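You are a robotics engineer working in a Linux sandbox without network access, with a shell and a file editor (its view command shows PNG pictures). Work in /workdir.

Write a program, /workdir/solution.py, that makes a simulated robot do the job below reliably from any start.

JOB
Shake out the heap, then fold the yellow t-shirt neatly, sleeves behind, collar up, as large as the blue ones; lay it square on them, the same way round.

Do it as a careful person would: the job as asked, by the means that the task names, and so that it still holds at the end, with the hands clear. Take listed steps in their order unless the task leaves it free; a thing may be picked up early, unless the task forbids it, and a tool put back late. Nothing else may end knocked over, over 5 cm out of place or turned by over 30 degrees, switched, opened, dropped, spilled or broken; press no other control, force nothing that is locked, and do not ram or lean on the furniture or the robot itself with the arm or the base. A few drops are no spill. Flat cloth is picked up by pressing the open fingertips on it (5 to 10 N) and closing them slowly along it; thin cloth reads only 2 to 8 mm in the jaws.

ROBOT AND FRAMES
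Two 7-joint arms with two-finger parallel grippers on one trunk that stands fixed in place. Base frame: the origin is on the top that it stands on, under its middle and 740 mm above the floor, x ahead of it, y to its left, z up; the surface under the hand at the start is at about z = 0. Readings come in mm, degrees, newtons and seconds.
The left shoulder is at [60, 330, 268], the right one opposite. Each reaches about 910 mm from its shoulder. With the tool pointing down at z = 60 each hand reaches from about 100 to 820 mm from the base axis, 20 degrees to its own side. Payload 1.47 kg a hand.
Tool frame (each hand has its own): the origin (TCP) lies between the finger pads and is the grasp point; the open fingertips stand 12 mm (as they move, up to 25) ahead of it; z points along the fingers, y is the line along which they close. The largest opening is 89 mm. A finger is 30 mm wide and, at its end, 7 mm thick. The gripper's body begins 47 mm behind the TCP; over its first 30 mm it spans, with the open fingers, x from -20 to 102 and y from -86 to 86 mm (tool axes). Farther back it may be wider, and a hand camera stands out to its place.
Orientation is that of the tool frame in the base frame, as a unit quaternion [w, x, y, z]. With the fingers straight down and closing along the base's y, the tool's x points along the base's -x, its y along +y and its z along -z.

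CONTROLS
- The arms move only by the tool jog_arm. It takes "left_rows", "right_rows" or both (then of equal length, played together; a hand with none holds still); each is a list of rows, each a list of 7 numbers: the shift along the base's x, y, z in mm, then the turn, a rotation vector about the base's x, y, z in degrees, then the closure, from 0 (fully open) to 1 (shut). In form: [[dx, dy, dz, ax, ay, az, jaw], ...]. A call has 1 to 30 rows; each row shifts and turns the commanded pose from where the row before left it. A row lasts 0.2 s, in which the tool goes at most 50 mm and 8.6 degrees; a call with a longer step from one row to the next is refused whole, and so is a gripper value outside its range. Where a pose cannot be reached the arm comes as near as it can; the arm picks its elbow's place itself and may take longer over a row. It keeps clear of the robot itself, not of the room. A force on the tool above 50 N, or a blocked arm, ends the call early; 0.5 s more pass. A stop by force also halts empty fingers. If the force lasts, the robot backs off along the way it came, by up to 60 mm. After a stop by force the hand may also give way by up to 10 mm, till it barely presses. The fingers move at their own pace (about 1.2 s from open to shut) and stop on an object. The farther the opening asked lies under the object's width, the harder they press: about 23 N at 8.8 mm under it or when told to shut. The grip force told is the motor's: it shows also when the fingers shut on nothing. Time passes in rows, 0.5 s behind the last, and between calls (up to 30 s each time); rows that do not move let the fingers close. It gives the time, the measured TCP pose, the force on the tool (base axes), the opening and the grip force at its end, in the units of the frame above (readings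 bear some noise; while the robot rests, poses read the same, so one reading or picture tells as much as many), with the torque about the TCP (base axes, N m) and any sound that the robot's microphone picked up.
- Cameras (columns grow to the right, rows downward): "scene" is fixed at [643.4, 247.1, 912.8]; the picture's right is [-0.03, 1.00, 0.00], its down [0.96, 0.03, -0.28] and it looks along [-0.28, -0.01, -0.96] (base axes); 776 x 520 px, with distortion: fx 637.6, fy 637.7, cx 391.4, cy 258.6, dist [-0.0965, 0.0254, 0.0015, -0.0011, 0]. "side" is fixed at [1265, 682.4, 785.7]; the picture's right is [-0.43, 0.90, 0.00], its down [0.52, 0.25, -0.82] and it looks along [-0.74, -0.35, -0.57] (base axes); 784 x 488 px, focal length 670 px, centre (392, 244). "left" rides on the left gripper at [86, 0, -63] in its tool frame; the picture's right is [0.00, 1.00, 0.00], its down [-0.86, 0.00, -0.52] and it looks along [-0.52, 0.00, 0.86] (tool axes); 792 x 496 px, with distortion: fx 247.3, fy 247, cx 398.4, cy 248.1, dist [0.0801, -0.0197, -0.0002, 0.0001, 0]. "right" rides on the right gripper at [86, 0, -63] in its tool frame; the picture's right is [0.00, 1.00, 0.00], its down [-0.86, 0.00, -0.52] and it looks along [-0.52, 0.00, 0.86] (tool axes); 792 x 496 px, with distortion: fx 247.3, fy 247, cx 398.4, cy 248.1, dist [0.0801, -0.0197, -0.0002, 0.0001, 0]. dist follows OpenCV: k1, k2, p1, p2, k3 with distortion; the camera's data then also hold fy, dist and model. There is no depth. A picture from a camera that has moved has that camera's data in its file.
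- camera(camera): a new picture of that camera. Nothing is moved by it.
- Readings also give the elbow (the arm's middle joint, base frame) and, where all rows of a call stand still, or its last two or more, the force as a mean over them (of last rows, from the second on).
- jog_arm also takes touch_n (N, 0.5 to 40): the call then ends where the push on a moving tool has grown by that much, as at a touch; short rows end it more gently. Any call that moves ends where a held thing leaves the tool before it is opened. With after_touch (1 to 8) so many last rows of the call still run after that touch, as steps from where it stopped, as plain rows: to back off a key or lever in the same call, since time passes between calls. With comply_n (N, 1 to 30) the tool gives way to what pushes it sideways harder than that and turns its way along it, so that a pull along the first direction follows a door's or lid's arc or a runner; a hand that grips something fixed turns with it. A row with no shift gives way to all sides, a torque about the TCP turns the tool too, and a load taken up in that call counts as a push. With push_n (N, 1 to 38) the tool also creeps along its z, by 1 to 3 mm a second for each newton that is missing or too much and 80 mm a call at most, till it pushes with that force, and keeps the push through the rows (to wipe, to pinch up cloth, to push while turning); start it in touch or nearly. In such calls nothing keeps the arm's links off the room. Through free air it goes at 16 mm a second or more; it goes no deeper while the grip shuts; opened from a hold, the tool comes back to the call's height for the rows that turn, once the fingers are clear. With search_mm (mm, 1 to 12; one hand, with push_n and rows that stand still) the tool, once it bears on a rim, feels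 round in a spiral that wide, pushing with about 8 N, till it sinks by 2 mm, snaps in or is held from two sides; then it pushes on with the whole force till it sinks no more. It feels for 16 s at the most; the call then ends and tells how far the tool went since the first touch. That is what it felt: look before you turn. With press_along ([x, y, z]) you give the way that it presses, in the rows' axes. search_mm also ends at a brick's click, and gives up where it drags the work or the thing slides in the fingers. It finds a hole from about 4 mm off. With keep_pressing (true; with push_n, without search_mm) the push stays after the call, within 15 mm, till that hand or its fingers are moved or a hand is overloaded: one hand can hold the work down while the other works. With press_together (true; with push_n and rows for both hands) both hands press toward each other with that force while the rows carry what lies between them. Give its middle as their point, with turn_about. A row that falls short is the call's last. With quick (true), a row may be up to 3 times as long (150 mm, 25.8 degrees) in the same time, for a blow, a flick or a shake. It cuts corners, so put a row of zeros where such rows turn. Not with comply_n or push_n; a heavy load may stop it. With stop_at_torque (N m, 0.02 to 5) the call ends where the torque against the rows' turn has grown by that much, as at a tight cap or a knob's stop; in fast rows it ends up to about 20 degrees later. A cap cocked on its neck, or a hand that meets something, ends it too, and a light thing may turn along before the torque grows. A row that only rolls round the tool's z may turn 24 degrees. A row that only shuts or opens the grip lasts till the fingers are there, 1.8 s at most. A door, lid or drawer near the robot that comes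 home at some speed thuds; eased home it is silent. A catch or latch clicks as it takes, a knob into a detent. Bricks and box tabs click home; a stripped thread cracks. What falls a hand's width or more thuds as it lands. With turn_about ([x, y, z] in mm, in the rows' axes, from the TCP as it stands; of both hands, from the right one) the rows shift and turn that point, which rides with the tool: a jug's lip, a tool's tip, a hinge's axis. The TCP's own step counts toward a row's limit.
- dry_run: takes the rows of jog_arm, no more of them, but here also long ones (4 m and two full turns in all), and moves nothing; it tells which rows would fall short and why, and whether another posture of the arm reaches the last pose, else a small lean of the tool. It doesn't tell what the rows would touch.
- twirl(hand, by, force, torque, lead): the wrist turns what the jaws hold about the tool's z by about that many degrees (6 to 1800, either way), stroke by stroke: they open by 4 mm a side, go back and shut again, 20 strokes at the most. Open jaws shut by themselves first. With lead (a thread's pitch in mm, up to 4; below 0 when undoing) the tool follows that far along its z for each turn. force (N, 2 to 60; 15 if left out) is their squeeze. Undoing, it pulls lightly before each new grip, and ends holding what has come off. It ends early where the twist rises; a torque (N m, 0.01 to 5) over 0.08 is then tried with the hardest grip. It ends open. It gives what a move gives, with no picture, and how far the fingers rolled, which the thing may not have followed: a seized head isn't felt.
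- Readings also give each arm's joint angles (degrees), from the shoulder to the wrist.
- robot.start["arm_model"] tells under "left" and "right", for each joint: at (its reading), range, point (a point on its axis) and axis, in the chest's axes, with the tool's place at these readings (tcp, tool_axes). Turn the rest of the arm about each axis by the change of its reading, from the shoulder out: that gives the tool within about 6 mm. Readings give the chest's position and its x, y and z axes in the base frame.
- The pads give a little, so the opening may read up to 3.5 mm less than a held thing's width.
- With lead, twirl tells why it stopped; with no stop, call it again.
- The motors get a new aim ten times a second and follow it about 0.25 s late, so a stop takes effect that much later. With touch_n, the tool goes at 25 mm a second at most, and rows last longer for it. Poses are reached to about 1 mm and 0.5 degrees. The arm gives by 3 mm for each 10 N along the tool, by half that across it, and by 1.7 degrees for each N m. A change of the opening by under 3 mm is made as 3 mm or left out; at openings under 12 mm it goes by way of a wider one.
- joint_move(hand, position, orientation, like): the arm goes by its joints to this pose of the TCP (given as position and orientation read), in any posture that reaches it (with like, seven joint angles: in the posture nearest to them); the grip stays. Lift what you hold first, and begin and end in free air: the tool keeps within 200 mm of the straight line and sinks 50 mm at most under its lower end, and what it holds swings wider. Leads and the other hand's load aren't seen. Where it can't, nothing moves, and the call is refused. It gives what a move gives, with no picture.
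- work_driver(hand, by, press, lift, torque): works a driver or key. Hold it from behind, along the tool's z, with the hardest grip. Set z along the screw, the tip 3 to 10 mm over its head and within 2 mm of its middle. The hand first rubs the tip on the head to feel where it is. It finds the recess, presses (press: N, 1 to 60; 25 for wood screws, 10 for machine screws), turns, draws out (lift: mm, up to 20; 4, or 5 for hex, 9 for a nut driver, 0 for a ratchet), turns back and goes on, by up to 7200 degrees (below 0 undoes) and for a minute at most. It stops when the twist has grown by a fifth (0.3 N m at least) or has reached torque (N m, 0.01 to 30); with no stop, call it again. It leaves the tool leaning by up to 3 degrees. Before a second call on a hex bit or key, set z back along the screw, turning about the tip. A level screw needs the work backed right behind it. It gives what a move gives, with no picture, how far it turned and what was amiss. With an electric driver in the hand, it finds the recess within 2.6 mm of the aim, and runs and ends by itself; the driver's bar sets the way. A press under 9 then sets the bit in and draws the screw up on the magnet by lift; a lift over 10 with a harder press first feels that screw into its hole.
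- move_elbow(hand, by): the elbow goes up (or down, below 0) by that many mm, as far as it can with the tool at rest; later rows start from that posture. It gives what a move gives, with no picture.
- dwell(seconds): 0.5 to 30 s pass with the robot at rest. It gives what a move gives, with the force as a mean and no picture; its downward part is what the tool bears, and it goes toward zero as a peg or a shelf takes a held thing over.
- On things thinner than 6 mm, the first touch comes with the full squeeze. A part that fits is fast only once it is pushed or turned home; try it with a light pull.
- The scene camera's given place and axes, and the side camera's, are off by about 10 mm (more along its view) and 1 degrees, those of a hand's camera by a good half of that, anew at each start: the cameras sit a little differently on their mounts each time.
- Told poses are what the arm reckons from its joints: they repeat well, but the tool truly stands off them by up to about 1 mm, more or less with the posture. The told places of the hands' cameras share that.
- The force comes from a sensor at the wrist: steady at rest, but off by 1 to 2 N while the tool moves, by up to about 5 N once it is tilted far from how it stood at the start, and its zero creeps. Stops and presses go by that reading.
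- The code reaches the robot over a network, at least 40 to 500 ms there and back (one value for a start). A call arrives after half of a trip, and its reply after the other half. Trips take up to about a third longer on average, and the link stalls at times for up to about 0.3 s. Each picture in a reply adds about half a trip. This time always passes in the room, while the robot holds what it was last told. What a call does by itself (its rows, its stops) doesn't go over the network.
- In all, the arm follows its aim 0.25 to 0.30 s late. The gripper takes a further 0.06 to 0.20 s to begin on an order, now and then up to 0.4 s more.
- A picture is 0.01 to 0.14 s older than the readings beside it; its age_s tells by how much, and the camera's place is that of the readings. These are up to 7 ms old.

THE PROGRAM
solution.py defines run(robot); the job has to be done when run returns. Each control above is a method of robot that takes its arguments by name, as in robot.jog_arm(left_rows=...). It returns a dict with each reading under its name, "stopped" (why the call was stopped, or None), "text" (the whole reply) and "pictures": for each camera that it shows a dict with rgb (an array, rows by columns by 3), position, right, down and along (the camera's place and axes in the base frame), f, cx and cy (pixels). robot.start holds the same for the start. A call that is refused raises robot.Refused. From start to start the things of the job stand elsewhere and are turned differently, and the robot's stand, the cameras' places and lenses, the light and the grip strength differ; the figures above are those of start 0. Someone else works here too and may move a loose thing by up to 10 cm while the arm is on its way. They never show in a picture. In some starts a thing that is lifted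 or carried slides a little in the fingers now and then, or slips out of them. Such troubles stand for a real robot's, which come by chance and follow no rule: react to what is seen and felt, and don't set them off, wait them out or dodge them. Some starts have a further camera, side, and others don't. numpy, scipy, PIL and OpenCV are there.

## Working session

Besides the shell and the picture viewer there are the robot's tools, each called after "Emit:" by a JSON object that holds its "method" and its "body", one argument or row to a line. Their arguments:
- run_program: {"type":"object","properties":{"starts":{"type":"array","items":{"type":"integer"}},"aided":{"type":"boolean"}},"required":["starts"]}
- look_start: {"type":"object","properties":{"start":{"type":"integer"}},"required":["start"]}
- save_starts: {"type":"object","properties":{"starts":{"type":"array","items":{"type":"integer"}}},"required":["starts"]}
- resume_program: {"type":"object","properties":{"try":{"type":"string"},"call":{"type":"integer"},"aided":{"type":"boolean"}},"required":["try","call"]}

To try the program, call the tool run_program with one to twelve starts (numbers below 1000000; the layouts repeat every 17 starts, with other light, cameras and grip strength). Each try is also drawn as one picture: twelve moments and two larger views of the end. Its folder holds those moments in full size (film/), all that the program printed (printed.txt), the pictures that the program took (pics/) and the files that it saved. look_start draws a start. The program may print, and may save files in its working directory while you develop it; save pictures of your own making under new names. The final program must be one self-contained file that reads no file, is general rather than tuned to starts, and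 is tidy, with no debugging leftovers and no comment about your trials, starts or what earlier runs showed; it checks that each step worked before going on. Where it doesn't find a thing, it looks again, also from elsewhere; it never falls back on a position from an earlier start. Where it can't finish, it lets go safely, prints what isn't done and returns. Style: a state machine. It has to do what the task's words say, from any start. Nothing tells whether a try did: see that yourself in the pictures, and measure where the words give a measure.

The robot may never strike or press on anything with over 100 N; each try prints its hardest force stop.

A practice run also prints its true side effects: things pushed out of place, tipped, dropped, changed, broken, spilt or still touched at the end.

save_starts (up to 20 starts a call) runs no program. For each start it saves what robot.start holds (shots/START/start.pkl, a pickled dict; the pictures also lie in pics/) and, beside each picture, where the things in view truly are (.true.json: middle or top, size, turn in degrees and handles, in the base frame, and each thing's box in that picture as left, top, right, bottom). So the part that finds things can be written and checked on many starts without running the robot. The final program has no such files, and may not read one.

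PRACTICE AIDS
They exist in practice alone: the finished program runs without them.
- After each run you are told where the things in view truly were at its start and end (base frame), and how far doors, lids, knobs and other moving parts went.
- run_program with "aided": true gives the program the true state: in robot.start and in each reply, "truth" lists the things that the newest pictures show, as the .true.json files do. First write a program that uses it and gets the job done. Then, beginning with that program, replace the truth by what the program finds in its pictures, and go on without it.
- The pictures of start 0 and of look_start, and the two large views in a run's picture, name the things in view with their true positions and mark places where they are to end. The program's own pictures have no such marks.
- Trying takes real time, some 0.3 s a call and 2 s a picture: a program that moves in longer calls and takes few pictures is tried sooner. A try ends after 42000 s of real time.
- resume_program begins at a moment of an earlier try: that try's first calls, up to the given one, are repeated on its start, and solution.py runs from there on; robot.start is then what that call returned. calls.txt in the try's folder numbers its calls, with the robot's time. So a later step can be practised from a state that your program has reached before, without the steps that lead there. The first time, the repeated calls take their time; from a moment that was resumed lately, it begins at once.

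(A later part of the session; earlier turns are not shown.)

```bash
cd /workdir; dev/f.sh 025_start43 210 | tail -42; grep -a "TRUE {" runs/025_start43/printed.txt | cut -c1-420
```

```text
  PINCH l w18.0 z4 r w7.9 z12 0s
  SEE 3 area 85152 open 0 flat 0 face 0 [] None T 0.46 top 47.0 cross -17 clock 1049
  HOLD one sure 0.91  spot [609, -313] 156 side 1 keep 0 lift 1 s0.0 r[368, -136, 7]>[595, -307, 9] 2s
  PINCH r w4.8 z3 0s
  SEE 4 area 78444 open 0 flat 0 face 0 [] None T 0.43 top 40.0 cross 4 clock 1288
  HOLD HS sure 0.44  spot [587, -80] 216 side 1 keep 0 lift 1 s0.9 l[175, -120, 7]>[439, 98, 9] r[602, -318, 7]>[710, -274, 10] 6s
  PINCH l w4.3 z4 r w4.3 z4 0s
  SEE 5 area 137896 open 0 flat 0 face 0 [ 5.1 -0.   0.7  0.1  1.8] ([333, -295], 33) T 0.75 top 27.0 cross 92 clock 1758
  HOLD HH sure 0.98  spot [608, -101] 204 side 1 keep 0 lift 1 s1.0 l[266, -152, 7]>[530, 37, 11] r[440, -411, 9]>[658, -251, 10] 12s
  PINCH l w4.8 z3 r w4.1 z5 0s
  FACE contrast 0.046 [10.  2.] cross -121 call 127 frame [627.7 -91.3] 207.0
  SEE 6 area 166736 open 1 flat 1 face -1 [0.6 0.6 1.  0.4 0.2] ([628, -91], 207) T 0.91 top 28.0 cross -121 clock 2166
  HOLD HH sure 1.00  spot [204, -40] 324 side -1 keep -1 lift 0.87 s3.0 l[554, 36, 6]>[309, 79, 11] r[676, -228, 4]>[124, -176, 12] 7s
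  PINCH l w2.4 z5 r w4.1 z2 0s
REFUSED joint_move it found no way there; nothing moved
  FACE contrast 0.000 [0. 0.] cross 140 call 160 frame [188.4 -43.5] 321.2
  SEE 7 area 164448 open 1 flat 1 face 1 [1.  0.2 1.1 0.1 0.3] ([188, -44], 321) T 0.87 top 28.0 cross 140 clock 2696
  TROUBLE NoWay('the arms cannot bring the folded shirt to the pile from there')
  HOLD swap sure 1.00 straight spot [352, 67] 264 side 1 keep -1 lift 1 s0.4 l[299, 71, 8]>[203, 68, 12] r[96, -171, 9]>[499, 37, 9] 10s
  PINCH l w2.9 z5 r w2.4 z7 0s
  SEE 8 area 103096 open 0 flat 0 face 0 [] None T 0.56 top 44.0 cross -59 clock 3254
  HOLD HH sure 1.00 straight spot [608, -101] 204 side 1 keep 1 lift 1 s1.2 l[497, 50, 6]>[535, 25, 12] r[191, 75, 3]>[653, -239, 9] 11s
  PINCH l w2.9 z4 r w4.1 z3 0s
  FACE contrast 0.011 [ 12. -14.] cross 148 call 204 frame [611.5 -98.9] 209.4
  SEE 9 area 173608 open 1 flat 1 face 1 [ 0.7  1.1  0.8  0.2 -0.2] ([611, -99], 209) T 0.94 top 20.0 cross 148 clock 3693
  FOLDS {1: 105} FOLD_SIDE [611, -99] 209.4 T 0.94 top 20.0 cross 148
  TAKE 10 keys s0.1 l[528, 38, 7]>[573, -42, 13] r[178, -108, 9]>[266, -264, 19]
  PINCH l w3.1 z5 r w3.6 z8 0s
  FOLDS {1: 109, -1: 101} FOLD_SIDE [618, -101] 208.8 T 0.75 top 30.0 cross 100
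    profile 1 113 112 111 112 110 111 110 110 111 109 110 109 108 107 109 108 108 107
  TAKE 10 keys s0.1 l[678, -243, 12]>[637, -168, 15] r[423, -488, 6]>[294, -254, 31]
  PINCH l w3.1 z10 r w4.1 z3 0s
  FOLDS {1: 109, -1: 99} FOLD_HALF [621, -90] 210.9 T 0.53 top 35.0 cross 48
    profile 1 109 109 110 109 107 108 108 109 109 109 110 109 107 108 109 108 108 108
    profile -1 63 75 86 93 100 104 104 105 104 103 103 102 101 101 99 98 97 96
  TAKE 10 keys s1.1 l[193, -240, 10]>[564, -15, 26] r[276, -391, 14]>[657, -147, 28]
  PINCH l w4.3 z6 r w3.6 z11 0s
  PACKET at [735.8 130.7] turn -27.7 size [219.4 226.5] want [210.7 235.7] mf 780 {'size': 0.46, 'out': 0.42, 'corners': 0.52, 'collar': 0.39} own [ 544.4 -125.9] 33.0 pile [-161.1  120.9] 60.6 clock 4427
  TAKE 14 keys s0.7 l[579, -6, 14]>[-182, 227, 66] r[656, -145, 14]>[-69, 152, 64]
  PINCH l w7.9 z8 r w8.4 z13 0s
  PACKET at [-17.4   6.6] turn 2.3 size [260.1 234.6] want [210.7 235.7] mf 47 {'size': 2.47, 'out': 2.38, 'corners': 0.82, 'collar': 0.52} own [-173.   135.2] 63.0 pile [-161.1  120.9] 60.6 clock 4962
Not done: the yellow shirt does not lie folded on the pile. Stopped while bringing the folded shirt onto the pile: the arms cannot bring the folded shirt to the pile from there.
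    TRUE {'centre': [536.0, -129.0, 14.0], 'size': None, 'yaw': None, 'top_z': 39.0, 'neck': [635.0, -70.0, 9.0], 'corners': [[680.0, -150.0, 17.0], [584.0, 21.0, 12.0], [392.0, -103.0, 11.0], [510.0, -277.0, 20.0]]} BLUE [-164.0, 121.0, 31.0] 61.0
    TRUE {'centre': [-171.0, 122.0, 58.0], 'size': None, 'yaw': None, 'top_z': 81.0, 'neck': [-107.0, 223.0, 43.0], 'corners': [[-127.0, -17.0, 62.0], [-34.0, 170.0, 56.0], [-202.0, 266.0, 61.0], [-309.0, 89.0, 54.0]]} BLUE [-164.0, 121.0, 31.0] 61.0
```

```bash
cd /workdir; ls runs/025_start43 runs/025_start43/film; ls runs/025_start43/pics | tail -22; cat dev/z.py; cat dev/sheet.py
```

```text
runs/025_start43:
c01.jpg
c02.jpg
c03.jpg
c04.jpg
c05.jpg
c06.jpg
c07.jpg
c08.jpg
c09.jpg
c10.jpg
c11.jpg
c12.jpg
c13.jpg
calls.txt
face.pkl
film
film.png
log.pkl
pics
printed.txt
seen.pkl
solution.py

runs/025_start43/film:
00_0s.png
01_30s.png
02_57s.png
03_115s.png
04_163s.png
05_227s.png
06_312s.png
07_396s.png
08_475s.png
09_549s.png
10_595s.png
11_603s.png
317_left.json
317_left.png
321_side.json
321_side.png
326_left.json
326_left.png
327_right.json
327_right.png
328_scene.json
328_scene.png
331_left.json
331_left.png
332_right.json
332_right.png
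333_scene.json
333_scene.png
336_right.json
336_right.png
337_left.json
337_left.png
338_scene.json
338_scene.png
import sys,cv2,glob,numpy as np
sys.path.insert(0,'/workdir/dev')
from pm import mont
items=[]
for a in sys.argv[3:]:
    g,*crop=a.split(':')
    for f in sorted(glob.glob('/workdir/runs/'+g)):
        im=cv2.imread(f)
        if crop: x0,y0,x1,y1=map(int,crop[0].split(',')); im=im[y0:y1,x0:x1]
        items.append((np.clip(im*min(115/np.median(im),2.5),0,255).astype('u1'),f.split('/runs/')[1][:3]+' '+f.split('/')[-1][:-4]))
mont(items,int(sys.argv[1]),int(sys.argv[2]))
import sys,glob,cv2,numpy as np
def sheet(files,cols=6,size=300,out='/tmp/m.jpg'):
    ims=[cv2.resize(cv2.imread(f),(size,size),interpolation=cv2.INTER_AREA) for f in files]
    while len(ims)%cols: ims.append(ims[0]*0)
    cv2.imwrite(out,np.vstack([np.hstack(ims[i:i+cols]) for i in range(0,len(ims),cols)]))
if __name__=='__main__':
    sheet([f for p in sys.argv[3:] for f in sorted(glob.glob(p))],int(sys.argv[1]),int(sys.argv[2]))
```

```bash
cd /workdir; export OPENBLAS_NUM_THREADS=1; python dev/z.py 2 780 '025_start43/pics/336_right.png' '025_start43/pics/337_left.png' '025_start43/pics/338_scene.png' '025_start43/pics/321_side.png'
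```

```text
(no output)
```

View /tmp/m.jpg

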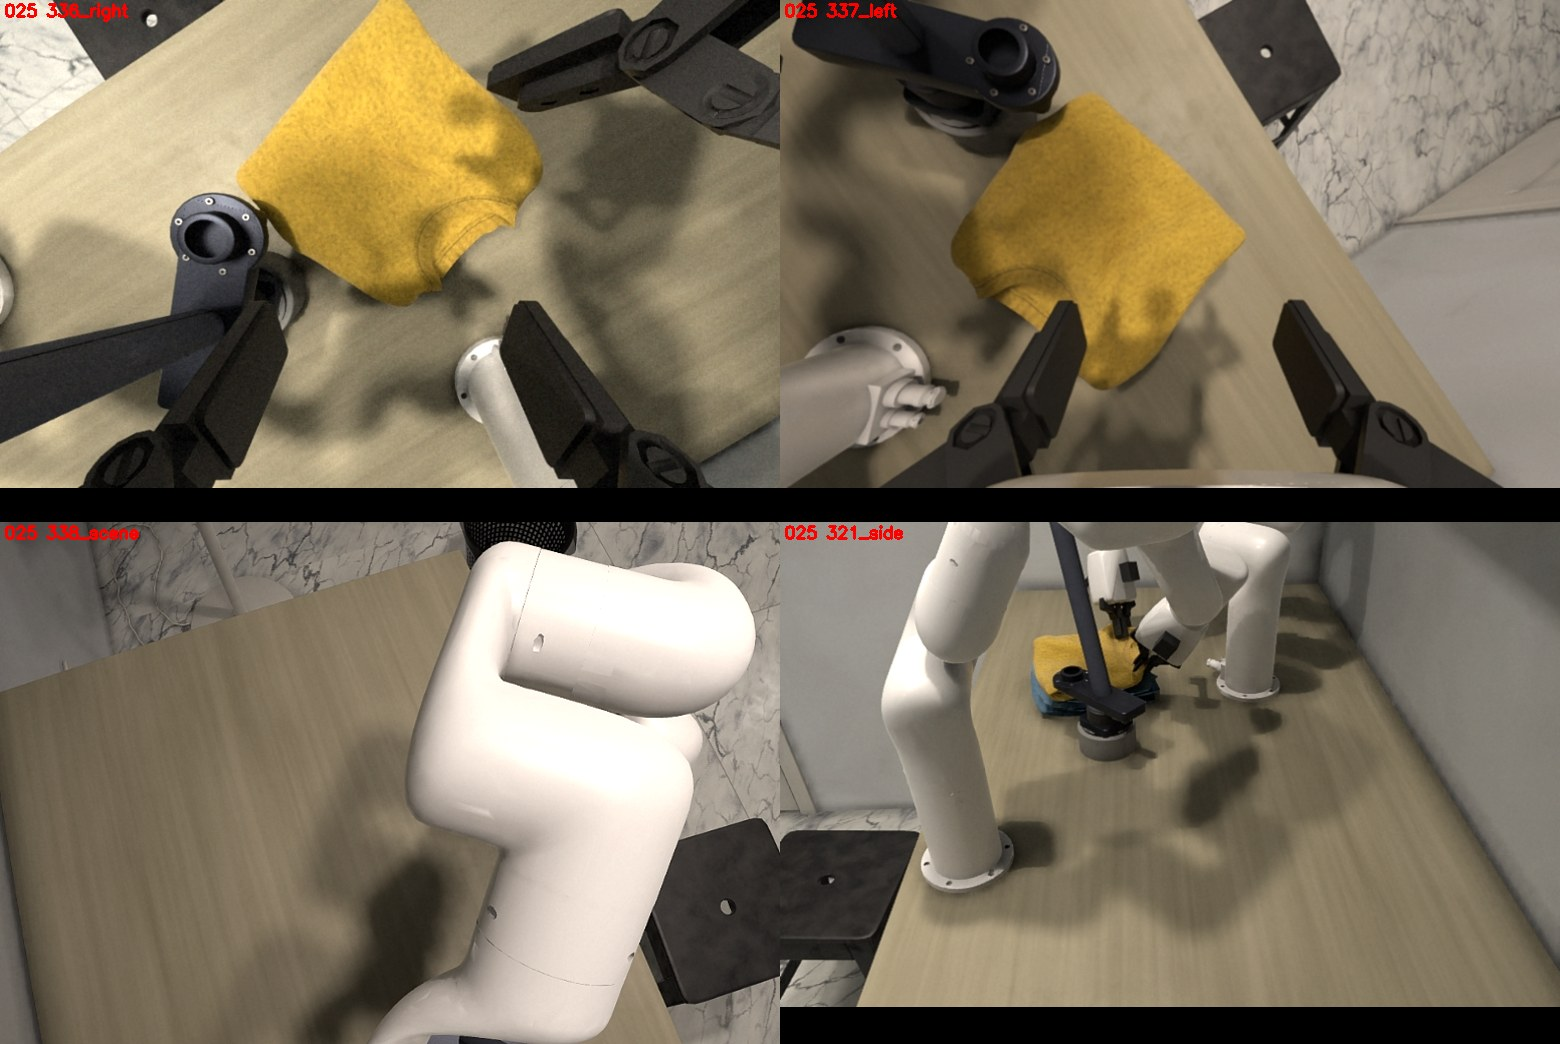

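```bash
cd /workdir; cat dev/lib.py dev/aid.py | cut -c1-220
```

```text
import glob,pickle,json,sys,time
exec(compile(''.join(open(f).read() for f in sorted(glob.glob('/workdir/src/[a-z]_*.py'))),'/tmp/all_src.py','exec'))
open('/tmp/all_src.py','w').write(''.join(open(f).read() for f in sorted(glob.glob('/workdir/src/[a-z]_*.py'))))
np.set_printoptions(precision=1,suppress=True,linewidth=160)
ROOMS={**{i:(45,1019,442) for i in(0,1,8,11)},**{i:(-45,519,543) for i in(3,4,5,12,13,16)},**{i:(-45,618,542) for i in(2,6,7,10)},9:(-45,718,543),14:(135,310,440),15:(45,420,440)}
def start(i): return pickle.load(open(f'/workdir/shots/{i}/start.pkl','rb'))
def arms_of(s): return {h:Arm(s['arm_model'][h],np.array(s['chest position']),h=='left') for h in HANDS}
def loadview(f):
    p=json.load(open(f.replace('.png','.json'))); p['rgb']=cv2.imread(f)[...,::-1].copy(); return View(p)
def recs(f):
    with open(f,'rb') as fh:
        while True:
            try: yield pickle.load(fh)
            except EOFError: return
"""logging wrapper round the robot"""
import sys; sys.path.insert(0,'/workdir/dev')
from lib import *
class Logged:
    def __init__(s,robot):
        s.r=robot; s.start=robot.start; s.Refused=robot.Refused; s.t0=s.tl=time.time(); s.n=0; s.f=open('log.pkl','wb'); s.yellow=None; s.blue=''; s.t=0; s.note(robot.start)
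        print('clock',time.strftime('%H:%M:%S'))
    def note(s,r):
        for t in r.get('truth') or []:
            if 'yellow' in t['name']: s.yellow=t
        blue=[t for t in r.get('truth') or [] if 'blue' in t['name']]
        if blue: t=max(blue,key=lambda t:t['centre'][2]); s.blue='BLUE %s %s'%(t['centre'],t['yaw']+90)
    def __getattr__(s,name):
        def f(**k):
            t=time.time(); think=t-s.tl
            try: r=getattr(s.r,name)(**k)
            except s.Refused as e: print('REFUSED',name,e,flush=True); s.tl=time.time(); raise
            if name=='dry_run': print('  DRY',r['text'][:400].replace('\n',' | '),flush=True); s.tl=time.time(); return r
            s.n+=1; s.note(r); s.tl=time.time()
            pickle.dump((name,k,{a:b for a,b in r.items() if a!='pictures'}),s.f); s.f.flush()
            dt=(r.get('time') or s.t)-s.t; s.t+=dt; rows=k.get('left_rows') or k.get('right_rows') or []
            print(s.n,name,k.get('camera') or k.get('hand') or len(rows),'push'*('push_n' in k),'| think %.1f real %.0f/%.0f t %.1f(+%.1f)'%(think,s.tl-t,s.tl-s.t0,s.t,dt),r['stopped'] or '',
              *([f"{h[0]}{np.round(r[h+'_position']).astype(int).tolist()} w{r[h+'_width']:.1f} f{norm(np.array(r[h+'_force'])):.0f}" for h in HANDS] if 'left_position' in r else []),
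              *(['dq %.0f'%np.abs(np.array(k['like'])-r[k['hand']+'_joint angles']).max()] if name=='joint_move' else []),flush=True)
            return r
        return f
def true_pile(truth):
    if not any('blue' in t['name'] for t in truth): return Pile([-300,200,0],heading(45),(330,330),41)
    t=max([t for t in truth if 'blue' in t['name']],key=lambda t:t['centre'][2])
    return Pile(t['centre'],heading(t['yaw']+90),t['size'][:2],41)
def chart_picture(chart,outline=None,marks=()):
    im=np.ascontiguousarray(chart.merged(lambda rgb:rgb,0)[...,::-1]); im=np.clip(im*(110/max(np.median(im[chart.source>=0]),1)),0,255).astype('u1')
    if outline is not None: im[tuple(np.round(chart.index(outline.rim)).astype(int).T[::-1])]=(0,0,255)
    im=np.ascontiguousarray(im.transpose(1,0,2)[::-1,::-1]); n=len(im)-1
    for name,p in marks:
        i=chart.index(p); c=(int(n-i[1]),int(n-i[0])); cv2.circle(im,c,3,(255,0,0),-1); cv2.putText(im,name,(c[0]+4,c[1]-4),0,.45,(255,255,255),1)
    return im
```

```bash
cd /workdir; cat > dev/views.py <<'EOF'
"""views of a logged run, with shifts and blinds"""
import sys; sys.path.insert(0,'/workdir/dev')
from lib import *
import os
def run_views(run,startno):
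    d='/workdir/runs/'+run; files=sorted(glob.glob(d+'/pics/*.png'),key=lambda f:int(os.path.basename(f).split('_')[0]))
    first=[f for f in files if os.path.basename(f).startswith('000_')]; files=[f for f in files if f not in first]
    s=start(startno); arms=arms_of(s); shifts={h:camera_shift(View(s['pictures'][h]),s[h+'_width']) for h in HANDS}
    out=[]; k=0; now=s
    for n,(name,args,r) in enumerate(recs(d+'/log.pkl'),1):
        if 'left_position' in r: now=r
        if name!='camera': continue
        cam=args['camera']; f=files[k]; k+=1; assert cam in f,(f,cam)
        def load(f=f,cam=cam,now=now):
            v=loadview(f); v.position+=shifts.get(cam,np.zeros(3))@v.axes; v.name=os.path.basename(f)
            def pose(h):
                w,x,y,z=now[h+'_orientation']; fr=Rotation.from_quat([x,y,z,w]).as_matrix(); return now[h+'_position']+TIP*fr[:,2],fr
            sp={h:arms[h].spheres(np.radians(now[h+'_joint angles'])[None])[0] for h in HANDS}
            v.blinds=np.concatenate([POLE_SPHERES]+[own_blinds(sp[h],*pose(h)) if h==cam else with_radii(sp[h],RADII+14) for h in HANDS]); return v
        out.append((n,cam,load,r.get('truth')))
    return out
EOF
ls shots | tr '\n' ' '; grep -a -n -B3 "PACKET at" runs/025_start43/printed.txt | cut -c1-80
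```

```text
0 1 10 11 12 13 14 15 16 17 18 19 2 20 21 22 23 24 25 26 27 28 29 3 30 31 32 33 4 5 6 7 8 9 367-259 camera right  | think 0.0 real 1/4470 t 550.4(+0.0) 
368-260 camera left  | think 0.0 real 1/4471 t 550.4(+0.0) 
369-261 camera scene  | think 0.0 real 2/4473 t 550.4(+0.0) 
370:  PACKET at [735.8 130.7] turn -27.7 size [219.4 226.5] want [210.7 235.7] m
--
406-289 camera right  | think 0.0 real 2/5003 t 602.6(+0.0) 
407-290 camera left  | think 0.0 real 2/5005 t 602.6(+0.0) 
408-291 camera scene  | think 0.1 real 1/5007 t 602.6(+0.0) 
409:  PACKET at [-17.4   6.6] turn 2.3 size [260.1 234.6] want [210.7 235.7] mis
```

Emit:
{"method": "save_starts", "body": {
  "starts": [34,35,36,38,43,48]
}}

```text
shots/34: start.pkl, pics/000_scene.true.json, pics/000_right.true.json, pics/000_left.true.json, pics/000_side.true.json
shots/35: start.pkl, pics/000_scene.true.json, pics/000_right.true.json, pics/000_left.true.json, pics/000_side.true.json
shots/36: start.pkl, pics/000_scene.true.json, pics/000_right.true.json, pics/000_left.true.json, pics/000_side.true.json
shots/38: start.pkl, pics/000_scene.true.json, pics/000_right.true.json, pics/000_left.true.json, pics/000_side.true.json
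shots/43: start.pkl, pics/000_scene.true.json, pics/000_right.true.json, pics/000_left.true.json, pics/000_side.true.json
shots/48: start.pkl, pics/000_scene.true.json, pics/000_right.true.json, pics/000_left.true.json, pics/000_side.true.json
```

```bash
cd /workdir; export OPENBLAS_NUM_THREADS=1; cat > /tmp/p1.py <<'EOF'
import sys; sys.path.insert(0,'/workdir/dev')
from views import *
import re
for run,no in [('025_start43',43),('025_start36',36),('025_start35',35),('025_start34',34)]:
    V=run_views(run,no); room=Room(*ROOMS[no%17]); room.pile=None
    lines=open(f'/workdir/runs/{run}/printed.txt',errors='ignore').read().split('\n'); last=0; print(run)
    for i,l in enumerate(lines):
        m=re.match(r'(\d+) camera',l)
        if m: last=int(m[1])
        if 'PACKET at' in l:
            own=np.array(re.search(r'own \[([^\]]*)\] ([\d.]+)',l)[1].split()+[0],float); ang=float(re.search(r'own \[([^\]]*)\] ([\d.]+)',l)[2])
            T=eval(re.search(r'\{.*\}',lines[i+1])[0]); on=T['centre'][2]>35
            fr=Frame(own,ang); c=fr.local(np.array(T['corners'])); 
            print(' ',last,re.search(r'size \[[^\]]*\]',l)[0],'true corners',np.round(c).astype(int).tolist(),'z',[int(p[2]) for p in T['corners']],'cz',T['centre'][2])
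            for n,cam,load,_ in V:
                if last-3<n<=last and cam!='scene':
                    v=load(); res=[]
                    for h in ((52,62) if on else (12,22)):
                        ch=Chart(own,260,[v],room,h,draped=False); o=ch.outline(yellowness,6000)
                        if o is None: continue
                        b=o.box().facing(ang); hid=ch.hidden(o.rim-12*o.inward).mean()
                        cc=fr.local(b.corners()); res.append('h%d x[%d %d] y[%d %d] sz %d %d t%.0f hid%.2f'%(h,np.sort(cc[:,0])[:2].mean(),np.sort(cc[:,0])[2:].mean(),np.sort(cc[:,1])[:2].mean(),np.sort(cc[:,1])[2:].mean(),*b.size,wrap(b.angle-ang),hid))
                    print('     ',cam[0],np.round(fr.local(v.position)).astype(int),int(v.position[2]),' | '.join(res))
EOF
python /tmp/p1.py 2>&1 | head -80
```

```text
025_start43
  261 size [219.4 226.5] true corners [[94, 101], [-102, 113], [-102, -115], [108, -111]] z [17, 12, 11, 20] cz 14.0
      r [  0 -40] 353 h12 x[-112 112] y[-114 116] sz 224 231 t-0 hid0.00 | h22 x[-109 109] y[-112 112] sz 218 225 t-0 hid0.00
      l [-593 -452] 324 
  291 size [260.1 234.6] true corners [[110, -115], [108, 94], [-85, 103], [-100, -103]] z [62, 56, 61, 54] cz 58.0
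      r [45  9] 312 h52 x[-114 125] y[-117 109] sz 241 228 t-5 hid0.21 | h62 x[-107 124] y[-112 106] sz 232 219 t-5 hid0.22
      l [-35 -34] 316 h52 x[-99 134] y[-117 104] sz 234 222 t-3 hid0.28 | h62 x[-97 128] y[-114 97] sz 226 212 t-3 hid0.26
025_start36
  192 size [226.1 230.8] true corners [[97, 115], [-95, 118], [-107, -107], [105, -113]] z [3, 4, 13, 14] cz 15.0
      l [  1 -37] 385 h12 x[-115 115] y[-116 118] sz 231 235 t-0 hid0.00 | h22 x[-112 112] y[-115 114] sz 224 229 t-0 hid0.00
      r [-564 -466] 347 
  227 size [276.8 249.2] true corners [[86, 110], [-105, 81], [-84, -128], [138, -99]] z [72, 49, 51, 57] cz 56.0
      r [ 78 -58] 340 h52 x[-117 128] y[-121 115] sz 248 239 t8 hid0.07 | h62 x[-110 128] y[-119 109] sz 240 231 t7 hid0.08
      l [107 208] 308 h52 x[-119 121] y[-129 113] sz 243 246 t8 hid0.13 | h62 x[-110 121] y[-116 117] sz 234 236 t8 hid0.13
  247 size [307.3 235.5] true corners [[99, -101], [79, 104], [-118, 100], [-124, -109]] z [42, 65, 60, 53] cz 55.0
      r [-28   2] 346 h52 x[-145 105] y[-112 120] sz 251 233 t2 hid0.11 | h62 x[-141 101] y[-108 116] sz 243 225 t2 hid0.10
      l [-322  135] 297 h52 x[-135 132] y[-116 119] sz 267 235 t2 hid0.07 | h62 x[-142 113] y[-106 119] sz 255 226 t2 hid0.07
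  263 size [274.4 243.2] true corners [[118, -115], [107, 88], [-108, 96], [-103, -115]] z [57, 51, 59, 51] cz 55.0
      r [ 17 -17] 346 h52 x[-121 133] y[-121 115] sz 255 236 t0 hid0.07 | h62 x[-117 129] y[-118 110] sz 246 228 t-0 hid0.08
      l [-129   48] 276 h52 x[-121 148] y[-125 111] sz 269 236 t0 hid0.12 | h62 x[-121 135] y[-117 108] sz 257 226 t0 hid0.10
  288 size [297.7 265. ] true corners [[115, -89], [105, 116], [-105, 111], [-104, -94]] z [52, 51, 60, 48] cz 54.0
      l [ 28 109] 293 h52 x[-129 125] y[-104 134] sz 255 238 t-0 hid0.16 | h62 x[-123 121] y[-95 133] sz 244 228 t-0 hid0.16
      r [-46 -98] 330 h52 x[-120 133] y[-100 133] sz 254 234 t-0 hid0.19 | h62 x[-118 126] y[-100 125] sz 245 225 t-0 hid0.20
025_start35
  159 size [229.8 227.5] true corners [[117, -104], [85, 119], [-118, 118], [-117, -103]] z [13, 2, 6, 12] cz 13.0
      l [ -9 -21] 381 h12 x[-117 117] y[-115 117] sz 234 233 t0 hid0.00 | h22 x[-114 114] y[-113 113] sz 228 226 t-0 hid0.00
      r [-412  -87] 398 h12 x[-127 66] y[-115 109] sz 194 225 t-2 hid0.29 | h22 x[-135 53] y[-115 104] sz 188 219 t-2 hid0.30
  177 size [245.7 241.1] true corners [[126, -107], [98, 104], [-97, 106], [-110, -116]] z [51, 66, 54, 55] cz 53.0
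      r [15 -6] 400 h52 x[-113 120] y[-123 114] sz 234 237 t1 hid0.00 | h62 x[-109 117] y[-119 109] sz 227 229 t1 hid0.00
      l [ 290 -205] 303 h52 x[-127 118] y[-121 116] sz 246 238 t1 hid0.00 | h62 x[-110 124] y[-124 103] sz 235 228 t1 hid0.00
  193 size [243.1 240.1] true corners [[117, -116], [95, 104], [-109, 100], [-115, -112]] z [46, 42, 32, 53] cz 53.0
      r [13  2] 398 h52 x[-113 119] y[-120 115] sz 232 235 t-0 hid0.00 | h62 x[-109 116] y[-116 112] sz 225 229 t-1 hid0.00
      l [ 143 -130] 326 h52 x[-117 118] y[-118 117] sz 236 235 t0 hid0.00 | h62 x[-108 119] y[-118 108] sz 228 227 t-0 hid0.00
  212 size [244.2 235. ] true corners [[117, -108], [87, 107], [-94, 120], [-114, -103]] z [34, 71, 62, 74] cz 54.0
      r [-10  31] 399 h52 x[-120 112] y[-109 119] sz 233 228 t-1 hid0.02 | h62 x[-117 108] y[-105 117] sz 226 223 t-0 hid0.00
      l [ 179 -204] 264 h52 x[-147 123] y[-115 119] sz 272 236 t-6 hid0.00 | h62 x[-132 125] y[-119 105] sz 259 225 t-6 hid0.00
  228 size [249.6 240.5] true corners [[119, -112], [85, 109], [-102, 119], [-115, -104]] z [46, 57, 68, 75] cz 54.0
      r [-6 19] 399 h52 x[-121 115] y[-115 120] sz 237 236 t-0 hid0.00 | h62 x[-118 111] y[-111 117] sz 230 228 t-0 hid0.00
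      l [ 214 -257] 264 h52 x[-153 129] y[-116 119] sz 285 238 t-8 hid0.00 | h62 x[-136 133] y[-123 100] sz 272 226 t-8 hid0.00
  240 size [266.2 244.4] true corners [[122, -115], [103, 95], [-98, 120], [-114, -105]] z [55, 47, 65, 66] cz 55.0
      r [ 9 15] 398 h52 x[-122 125] y[-118 120] sz 248 238 t-1 hid0.00 | h62 x[-118 122] y[-114 117] sz 240 231 t-2 hid0.00
      l [ 216 -271] 264 h52 x[-145 131] y[-119 117] sz 276 237 t-4 hid0.00 | h62 x[-128 134] y[-126 98] sz 262 225 t-4 hid0.00
  451 size [230.  207.8] true corners [[113, -92], [100, 108], [-103, 93], [-115, -89]] z [19, 8, 34, 19] cz 16.0
      l [ -9 -25] 366 h12 x[-117 118] y[-105 107] sz 235 212 t0 hid0.04 | h22 x[-114 114] y[-103 102] sz 228 205 t0 hid0.06
      r [-378  -92] 398 h12 x[-126 109] y[-104 99] sz 237 204 t-6 hid0.27 | h22 x[-132 98] y[-103 93] sz 231 198 t-6 hid0.26
  468 size [245.4 235.7] true corners [[123, -102], [105, 90], [-100, 92], [-111, -101]] z [63, 70, 56, 61] cz 56.0
      r [15 -6] 399 h52 x[-115 119] y[-121 110] sz 235 231 t-0 hid0.00 | h62 x[-111 116] y[-117 107] sz 228 225 t-0 hid0.00
      l [ 272 -221] 263 h52 x[-140 116] y[-120 121] sz 257 242 t-1 hid0.00 | h62 x[-122 123] y[-125 104] sz 246 230 t-0 hid0.00
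  483 size [247.1 225.6] true corners [[119, -103], [99, 95], [-102, 88], [-122, -100]] z [63, 48, 66, 60] cz 56.0
      r [13  0] 399 h52 x[-116 119] y[-116 110] sz 236 226 t-1 hid0.00 | h62 x[-112 116] y[-113 107] sz 229 220 t-1 hid0.00
      l [ 273 -224] 262 h52 x[-136 114] y[-109 128] sz 251 238 t-2 hid0.00 | h62 x[-117 121] y[-114 112] sz 239 226 t-1 hid0.00
025_start34
  235 size [222.4 224.8] true corners [[102, -114], [112, 107], [-113, 117], [-109, -102]] z [12, 2, 11, 17] cz 12.0
      l [-12 -30] 349 h12 x[-113 113] y[-114 115] sz 227 230 t-0 hid0.00 | h22 x[-110 110] y[-111 111] sz 221 223 t-0 hid0.00
      r [-414 -123] 394 h12 x[-125 51] y[-112 110] sz 176 223 t-2 hid0.32 | h22 x[-134 36] y[-116 103] sz 170 220 t3 hid0.32
  253 size [229.4 230.7] true corners [[109, 103], [-90, 119], [-110, -92], [116, -109]] z [76, 38, 42, 55] cz 49.0
      r [26 20] 393 h52 x[-102 118] y[-115 113] sz 220 228 t-1 hid0.00 | h62 x[-98 115] y[-111 110] sz 213 221 t-1 hid0.00
      l [ 239 -207] 259 h52 x[-97 118] y[-115 120] sz 216 236 t2 hid0.00 | h62 x[-81 124] y[-120 105] sz 205 225 t2 hid0.00
  274 size [240.4 238.8] true corners [[100, -112], [99, 107], [-123, 105], [-120, -103]] z [56, 66, 37, 55] cz 53.0
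      r [-34  22] 392 h52 x[-121 106] y[-114 117] sz 228 232 t1 hid0.02 | h62 x[-119 102] y[-111 114] sz 222 225 t0 hid0.03
      l [ -93 -145] 294 h52 x[-122 116] y[-115 110] sz 239 226 t1 hid0.11 | h62 x[-121 107] y[-115 100] sz 229 216 t1 hid0.10
  290 size [241.6 237.5] true corners [[111, 106], [-108, 108], [-107, -99], [119, -105]] z [69, 44, 43, 57] cz 48.0
      r [26 22] 393 h52 x[-108 124] y[-118 115] sz 232 234 t0 hid0.00 | h62 x[-104 121] y[-114 112] sz 225 226 t0 hid0.00
      l [-86  54] 314 h52 x[-103 128] y[-115 117] sz 232 232 t0 hid0.08 | h62 x[-102 120] y[-108 114] sz 223 223 t0 hid0.08
  309 size [244.1 243. ] true corners [[107, -106], [99, 107], [-120, 112], [-119, -103]] z [59, 69, 51, 66] cz 53.0
      r [-41  24] 393 h52 x[-124 108] y[-117 118] sz 232 236 t-0 hid0.04 | h62 x[-121 103] y[-113 115] sz 225 228 t-0 hid0.03
      l [-161  -79] 319 h52 x[-125 121] y[-116 118] sz 247 234 t0 hid0.02 | h62 x[-127 111] y[-114 110] sz 238 225 t0 hid0.01
  324 size [245.1 239.3] true corners [[114, 104], [-117, 103], [-108, -104], [117, -107]] z [49, 36, 50, 69] cz 47.0
      r [21 19] 393 h52 x[-110 125] y[-119 116] sz 235 235 t1 hid0.00 | h62 x[-106 122] y[-114 112] sz 228 227 t0 hid0.00
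      l [ -65 -125] 286 h52 x[-108 128] y[-118 110] sz 237 229 t2 hid0.05 | h62 x[-106 120] y[-118 100] sz 227 219 t2 hid0.05
  343 size [249.5 247.2] true corners [[110, -101], [105, 112], [-126, 116], [-122, -100]] z [53, 47, 41, 55] cz 52.0
      r [-35  32] 393 h52 x[-126 110] y[-114 123] sz 236 238 t-1 hid0.02 | h62 x[-124 106] y[-110 121] sz 230 231 t-0 hid0.03
      l [320  -4] 260 h52 x[-159 118] y[-112 123] sz 278 236 t-1 hid0.00 | h62 x[-136 128] y[-107 117] sz 264 224 t-1 hid0.00
  360 size [250.3 237.7] true corners [[121, 103], [-111, 114], [-113, -106], [120, -109]] z [50, 28, 40, 63] cz 45.0
      r [34 14] 393 h52 x[-111 127] y[-119 114] sz 239 233 t-0 hid0.00 | h62 x[-107 124] y[-115 110] sz 232 226 t-1 hid0.00
      l [-138  107] 332 h52 x[-101 136] y[2 118] sz 239 116 t-4 hid0.38 | h62 x[-98 124] y[4 118] sz 223 114 t-1 hid0.38
```

```bash
cd /workdir; export OPENBLAS_NUM_THREADS=1; cat > /tmp/p2.py <<'EOF'
import sys; sys.path.insert(0,'/workdir/dev')
from views import *
import re
ims=[]
for run,no,calls in [('025_start43',43,(261,291)),('025_start36',36,(192,227)),('025_start35',35,(159,177,451,468)),('025_start34',34,(235,253))]:
    V=run_views(run,no); room=Room(*ROOMS[no%17]); room.pile=None
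    lines=open(f'/workdir/runs/{run}/printed.txt',errors='ignore').read().split('\n'); last=0
    for i,l in enumerate(lines):
        m=re.match(r'(\d+) camera',l)
        if m: last=int(m[1])
        if 'PACKET at' in l and last in calls:
            own=np.array(re.search(r'own \[([^\]]*)\] ([\d.]+)',l)[1].split()+[0],float); ang=float(re.search(r'own \[([^\]]*)\] ([\d.]+)',l)[2])
            T=eval(re.search(r'\{.*\}',lines[i+1])[0]); on=T['centre'][2]>35; fr=Frame(own,ang)
            v=[load for n,cam,load,_ in V if n==last-2][0]()
            g=np.stack(np.meshgrid(np.arange(-155,155,.8),np.arange(155,-155,-.8)),-1); P=fr.at(g.reshape(-1,2)).reshape(*g.shape[:2],3)+(54 if on else 13)*UP
            im=cv2.remap(v.rgb,v.project(P),None,cv2.INTER_CUBIC)[...,::-1].astype(float); im=np.clip(im*150/np.median(im[150:250,150:250,1]),0,255).astype('u1').copy()
            px=lambda q:(int((q[0]+155)/.8),int((155-q[1])/.8))
            for c in fr.local(np.array(T['corners']+[T['neck']])): cv2.circle(im,px(c),3,(0,0,255),-1)
            cv2.rectangle(im,px((-107,122)),px((107,-122)),(255,255,0),1); cv2.putText(im,f'{no} {last}',(4,16),0,.55,(255,255,255),2); ims.append(im)
while len(ims)%4: ims.append(ims[0]*0)
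cv2.imwrite('/tmp/m.jpg',np.vstack([np.hstack(ims[i:i+4]) for i in range(0,len(ims),4)]))
EOF
python /tmp/p2.py
```

```text
(no output)
```

View /tmp/m.jpg

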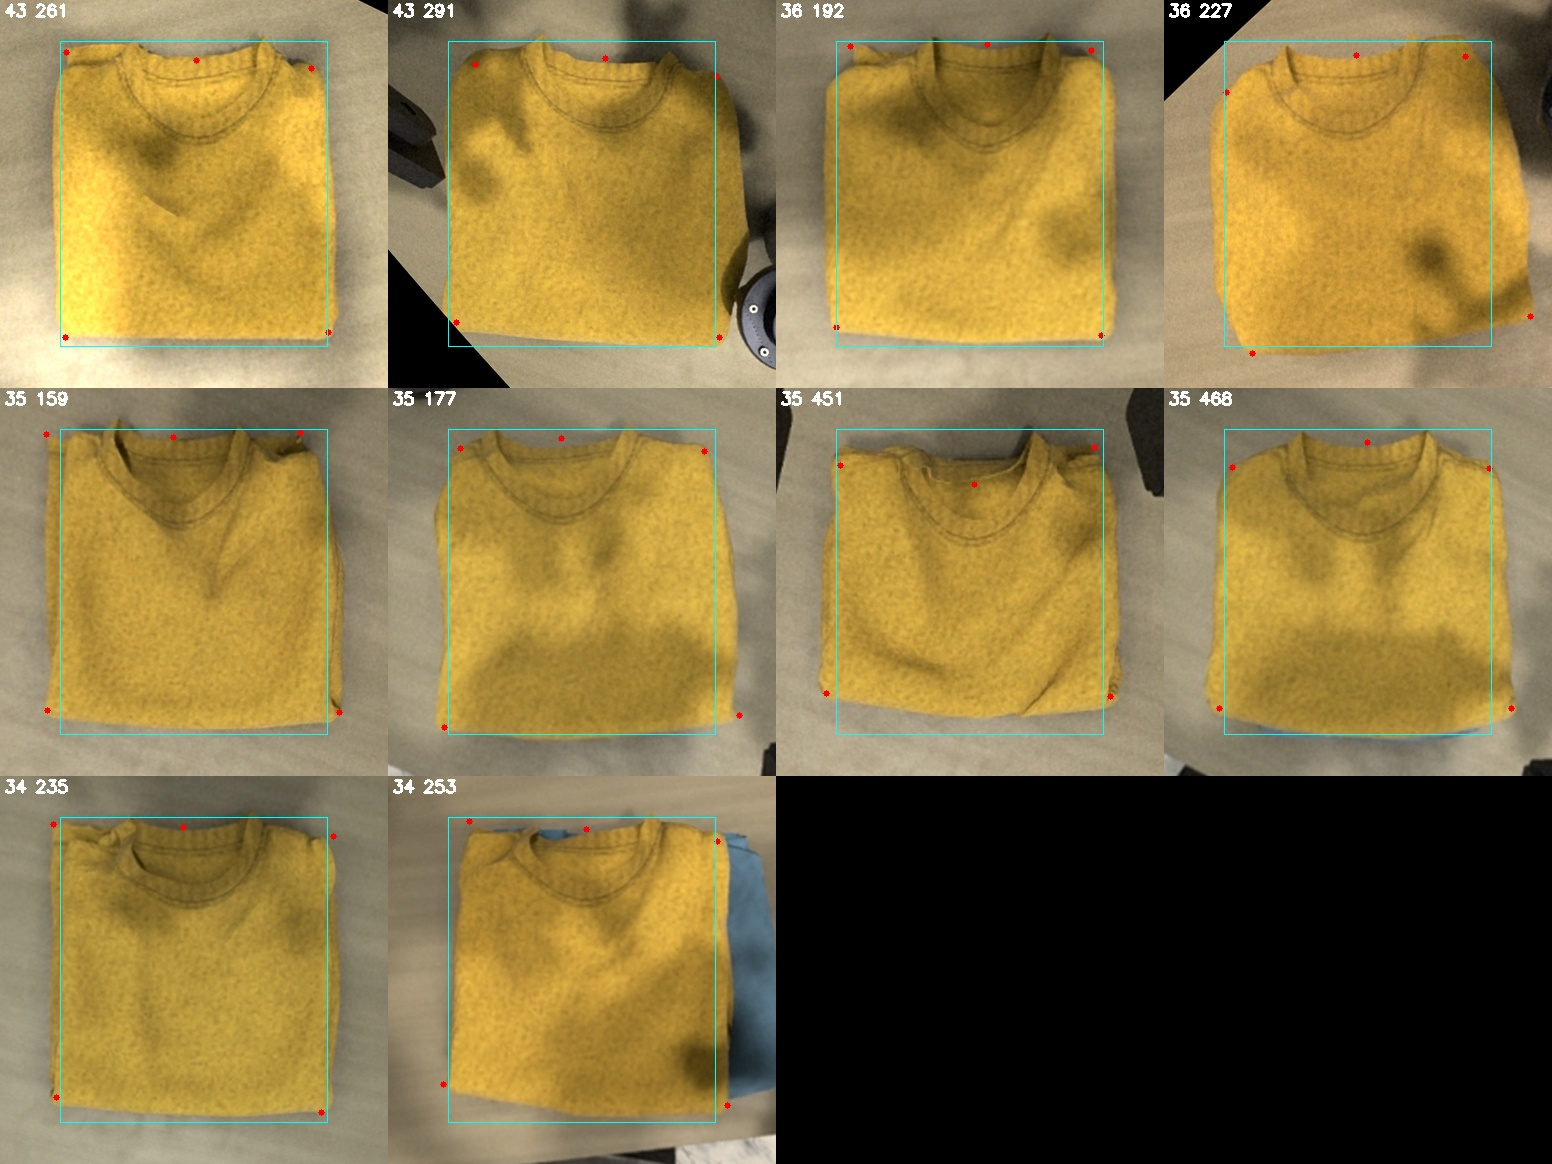

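```bash
cd /workdir; cat > /tmp/p3.py <<'EOF'
import re,collections,sys
for run in sys.argv[1:]:
    T=collections.defaultdict(lambda:[0,0,0,0])
    for l in open(f'/workdir/runs/{run}/printed.txt',errors='ignore'):
        m=re.match(r'\d+ (\w+) (\S+) (push)? ?\| think ([\d.]+) real (\d+)/\d+ t [\d.]+\(\+([-\d.]+)\)',l)
        if m:
            k=m[1]+(' push' if m[3] else ''); t=T[k]; t[0]+=1; t[1]+=float(m[4]); t[2]+=int(m[5]); t[3]+=float(m[6])
    print(run,{k:[round(x) for x in v] for k,v in T.items()})
EOF
python /tmp/p3.py 025_start43 025_start35 025_start38; sed -n 250,300p runs/025_start43/printed.txt | cut -c1-130
```

```text
025_start43 {'camera': [115, 53, 302, 0], 'joint_move': [110, 180, 851, 403], 'jog_arm': [54, 5, 3067, 174], 'jog_arm push': [12, 0, 539, 25]}
025_start35 {'camera': [213, 58, 932, 0], 'joint_move': [155, 142, 1361, 607], 'jog_arm': [91, 11, 6574, 331], 'jog_arm push': [24, 0, 1335, 54]}
025_start38 {'camera': [146, 53, 282, 0], 'joint_move': [162, 275, 1360, 610], 'jog_arm': [58, 7, 3430, 192], 'jog_arm push': [12, 0, 496, 24]}
178 joint_move left  | think 12.3 real 33/3345 t 409.0(+13.9)  l[206, 187, 147] w88.8 f1 r[318, -72, 374] w88.8 f1 dq 1
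179 joint_move left  | think 0.0 real 6/3351 t 411.0(+2.0)  l[503, 48, 135] w88.8 f0 r[318, -72, 374] w88.8 f0 dq 2
180 joint_move right  | think 0.0 real 5/3356 t 413.1(+2.1)  l[502, 48, 135] w88.8 f0 r[191, 78, 134] w88.8 f0 dq 11
  DRY every row is in reach
181 camera left  | think 0.0 real 2/3359 t 413.1(+0.0) 
  AIM left [1.5 0. ] 0s
182 camera right  | think 0.4 real 3/3362 t 413.1(+0.0) 
  AIM right [1.5 0. ] 0s
183 jog_arm 4  | think 0.4 real 27/3390 t 416.5(+3.4)  l[502, 47, 33] w35.5 f0 r[189, 77, 31] w36.0 f1
184 jog_arm 4 push | think 0.0 real 44/3433 t 418.5(+2.0)  l[492, 36, 28] w2.9 f5 r[199, 67, 27] w4.1 f6
  PINCH l w2.9 z4 r w4.1 z3 0s
185 jog_arm 17  | think 0.0 real 91/3524 t 422.6(+4.1)  l[58, -159, 482] w2.9 f0 r[175, -440, 484] w3.6 f1
186 jog_arm 3  | think 0.1 real 32/3556 t 424.1(+1.5)  l[51, -143, 483] w2.9 f2 r[186, -457, 487] w3.6 f2
  STRETCH span 320 0s
187 camera side  | think 0.1 real 4/3560 t 424.1(+0.0) 
188 jog_arm 22  | think 0.0 real 95/3655 t 429.4(+5.3)  l[529, 25, 37] w2.9 f1 r[657, -241, 34] w3.6 f0
189 camera side  | think 0.0 real 3/3658 t 429.4(+0.0) 
190 jog_arm 7  | think 0.0 real 28/3686 t 431.6(+2.2)  l[539, 54, 142] w88.8 f1 r[681, -246, 138] w88.8 f1
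seeing how the yellow shirt lies
191 joint_move left  | think 0.3 real 5/3691 t 434.2(+2.6)  l[277, -202, 362] w88.8 f0 r[681, -246, 139] w88.8 f0 dq 1
192 jog_arm 4  | think 0.0 real 3/3694 t 435.7(+1.5)  l[278, -202, 362] w88.8 f1 r[668, -334, 260] w88.8 f1
193 jog_arm 3  | think 0.0 real 2/3696 t 436.9(+1.2)  l[277, -202, 362] w88.8 f0 r[621, -406, 374] w88.8 f0
194 jog_arm 3  | think 0.0 real 5/3701 t 439.0(+2.1)  l[278, -202, 362] w88.8 f0 r[547, -449, 472] w88.8 f1
195 jog_arm 3  | think 0.0 real 5/3706 t 441.0(+2.0)  l[278, -202, 362] w88.8 f0 r[472, -446, 538] w88.8 f1
196 camera left  | think 0.0 real 1/3707 t 441.0(+0.0) 
197 camera right  | think 0.0 real 2/3709 t 441.0(+0.0) 
198 camera scene  | think 0.0 real 2/3711 t 441.0(+0.0) 
199 joint_move left  | think 1.0 real 12/3723 t 446.9(+5.9)  l[313, -233, 239] w88.8 f0 r[472, -446, 538] w88.8 f1 dq 2
200 joint_move right  | think 0.0 real 5/3728 t 449.0(+2.1)  l[313, -233, 238] w88.8 f0 r[55, -91, 510] w88.8 f1 dq 5
201 joint_move right  | think 0.0 real 6/3734 t 451.2(+2.2)  l[313, -233, 239] w88.8 f0 r[184, -208, 217] w88.8 f1 dq 1
202 camera left  | think 0.0 real 2/3736 t 451.2(+0.0) 
203 camera right  | think 0.0 real 2/3738 t 451.2(+0.0) 
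204 camera scene  | think 0.0 real 2/3739 t 451.2(+0.0) 
  FACE contrast 0.011 [ 12. -14.] cross 148 call 204 frame [611.5 -98.9] 209.4
  SEE 9 area 173608 open 1 flat 1 face 1 [ 0.7  1.1  0.8  0.2 -0.2] ([611, -99], 209) TRUE open 0.94 top 20.0 cross 148 clock 3693
  REHEARSE [611, -99] 209 folding -3.3 8s
  FOLDS {1: 105} FOLD_SIDE [611, -99] 209.4 TRUE open 0.94 top 20.0 cross 148
folding a side in
  TAKE 10 keys strain 0.1 cost 4 l[528, 38, 7]>[573, -42, 13] lean 14 r[178, -108, 9]>[266, -264, 19] lean 22
205 joint_move left  | think 9.6 real 33/3782 t 464.9(+13.7)  l[518, 37, 137] w88.8 f0 r[184, -208, 217] w88.8 f1 dq 2
206 joint_move right  | think 0.0 real 8/3790 t 468.0(+3.1)  l[518, 37, 137] w88.8 f0 r[186, -101, 138] w88.8 f1 dq 1
  DRY every row is in reach
207 camera left  | think 0.0 real 2/3793 t 468.0(+0.0) 
  AIM left [ 1.5 -1.5] 0s
208 camera right  | think 0.4 real 2/3795 t 468.0(+0.0) 
  AIM right [ 3.  -1.5] 0s
209 jog_arm 5  | think 0.3 real 19/3815 t 470.7(+2.7)  l[523, 36, 32] w30.5 f1 r[188, -102, 33] w34.1 f1
210 jog_arm 4 push | think 0.0 real 48/3863 t 472.7(+2.0)  l[530, 23, 29] w3.1 f4 r[196, -113, 31] w3.6 f7
  PINCH l w3.1 z5 r w3.6 z8 0s
211 camera left  | think 0.0 real 4/3867 t 472.7(+0.0) 
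212 jog_arm 9  | think 0.0 real 66/3933 t 475.4(+2.7)  l[574, -46, 35] w3.1 f1 r[283, -272, 36] w3.6 f1
```

```bash
cd /workdir; grep -a -h "FACE" runs/019_*/printed.txt runs/025_*/printed.txt | cut -c1-110; ls runs/*/face.pkl; ls runs | head -40 | tr '\n' ' '
```

```text
  FACE contrast 0.093 [ 8. -6.] cross -116 call 147 frame [261.1 424.1] -10.2
  FACE contrast 0.026 [-6.  0.] cross 135 call 199 frame [267.  438.1] 334.6
  FACE contrast 0.025 [ 0. 24.] cross 125 call 90 frame [ 225.3 -222.1] 31.5
  FACE contrast 0.024 [-24.  20.] cross 134 call 115 frame [301.7 141.7] 275.8
  FACE contrast 0.005 [ 24. -10.] cross 133 call 140 frame [612.6 -22.3] 215.8
  FACE contrast 0.038 [-24.  22.] cross 129 call 247 frame [586.1  -7.7] 218.1
  FACE contrast 0.028 [-18.  20.] cross 129 call 267 frame [588.2  -9.8] 217.9
  FACE contrast 0.005 [-2.  4.] cross 151 call 150 frame [ 215.2 -238.4] 49.9
  FACE contrast 0.040 [2. 8.] cross 152 call 196 frame [555.   52.5] 214.3
  FACE contrast 0.013 [-10. -20.] cross 140 call 99 frame [ 238.5 -245.3] 47.0
  FACE contrast 0.029 [-22.  12.] cross 140 call 159 frame [562.   42.2] 215.6
  FACE contrast 0.084 [-8. -4.] cross -151 call 100 frame [567.8 670.6] 260.6
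  FACE contrast 0.085 [-2.  6.] cross -150 call 124 frame [568.7 662.3] 261.2
  FACE contrast 0.094 [6. 4.] cross -136 call 147 frame [701.3 320.3] 160.0
  FACE contrast 0.008 [0. 2.] cross 136 call 183 frame [391.1 567.8] 311.3
  FACE contrast 0.046 [ 2. 24.] cross 139 call 112 frame [ 229.7 -250.3] 35.2
  FACE contrast 0.024 [ 16. -20.] cross 133 call 161 frame [608.2 -74.4] 201.3
  FACE contrast 0.022 [14. 24.] cross 132 call 138 frame [366.8 178.3] 59.9
  FACE contrast 0.020 [ 24. -16.] cross 144 call 165 frame [349.1 501.3] 323.1
  FACE contrast 0.045 [-24.   4.] cross 114 call 60 frame [253.7 423.5] -12.8
  FACE contrast 0.000 [0. 0.] cross 144 call 88 frame [292.5 496.9] 333.7
  FACE contrast 0.000 [0. 0.] cross 112 call 379 frame [293.8 483.8] 328.6
  FACE contrast 0.061 [12. 10.] cross -117 call 109 frame [ 233.6 -267.1] 36.8
  FACE contrast 0.008 [-12. -14.] cross 131 call 134 frame [570.9 -15.1] 219.1
  FACE contrast 0.070 [ 4. 18.] cross -135 call 434 frame [575.3  11.9] 215.4
  FACE contrast 0.028 [-22.  16.] cross 136 call 103 frame [ 187.5 -171.2] 34.0
  FACE contrast 0.017 [-12.  24.] cross 146 call 147 frame [511.6  48.7] 215.9
  FACE contrast 0.068 [0. 0.] cross -135 call 171 frame [245.6 196.5] 282.1
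  FACE contrast 0.014 [18. -2.] cross 145 call 195 frame [534.9  69.5] 227.0
  FACE contrast 0.046 [10.  2.] cross -121 call 127 frame [627.7 -91.3] 207.0
  FACE contrast 0.000 [0. 0.] cross 140 call 160 frame [188.4 -43.5] 321.2
  FACE contrast 0.011 [ 12. -14.] cross 148 call 204 frame [611.5 -98.9] 209.4
runs/019_start0/face.pkl
runs/019_start2/face.pkl
runs/019_start3/face.pkl
runs/019_start5/face.pkl
runs/019_start8/face.pkl
runs/019_start9/face.pkl
runs/025_start34/face.pkl
runs/025_start35/face.pkl
runs/025_start36/face.pkl
runs/025_start38/face.pkl
runs/025_start43/face.pkl
002_start1 003_start0 003_start10 003_start14 003_start15 003_start2 003_start5 003_start6 003_start9 005_start1 005_start2 005_start3 005_start5 005_start6 005_start9 006_start0 006_start10 006_start12 006_start13 006_start16 006_start2 006_start3 006_start4 006_start5 006_start6 006_start7 006_start9 007_start0 007_start1 007_start14 007_start2 007_start3 007_start9 008_start1 009_start2 010_start1 011_start1 012_start1 013_start1 014_start1 
```

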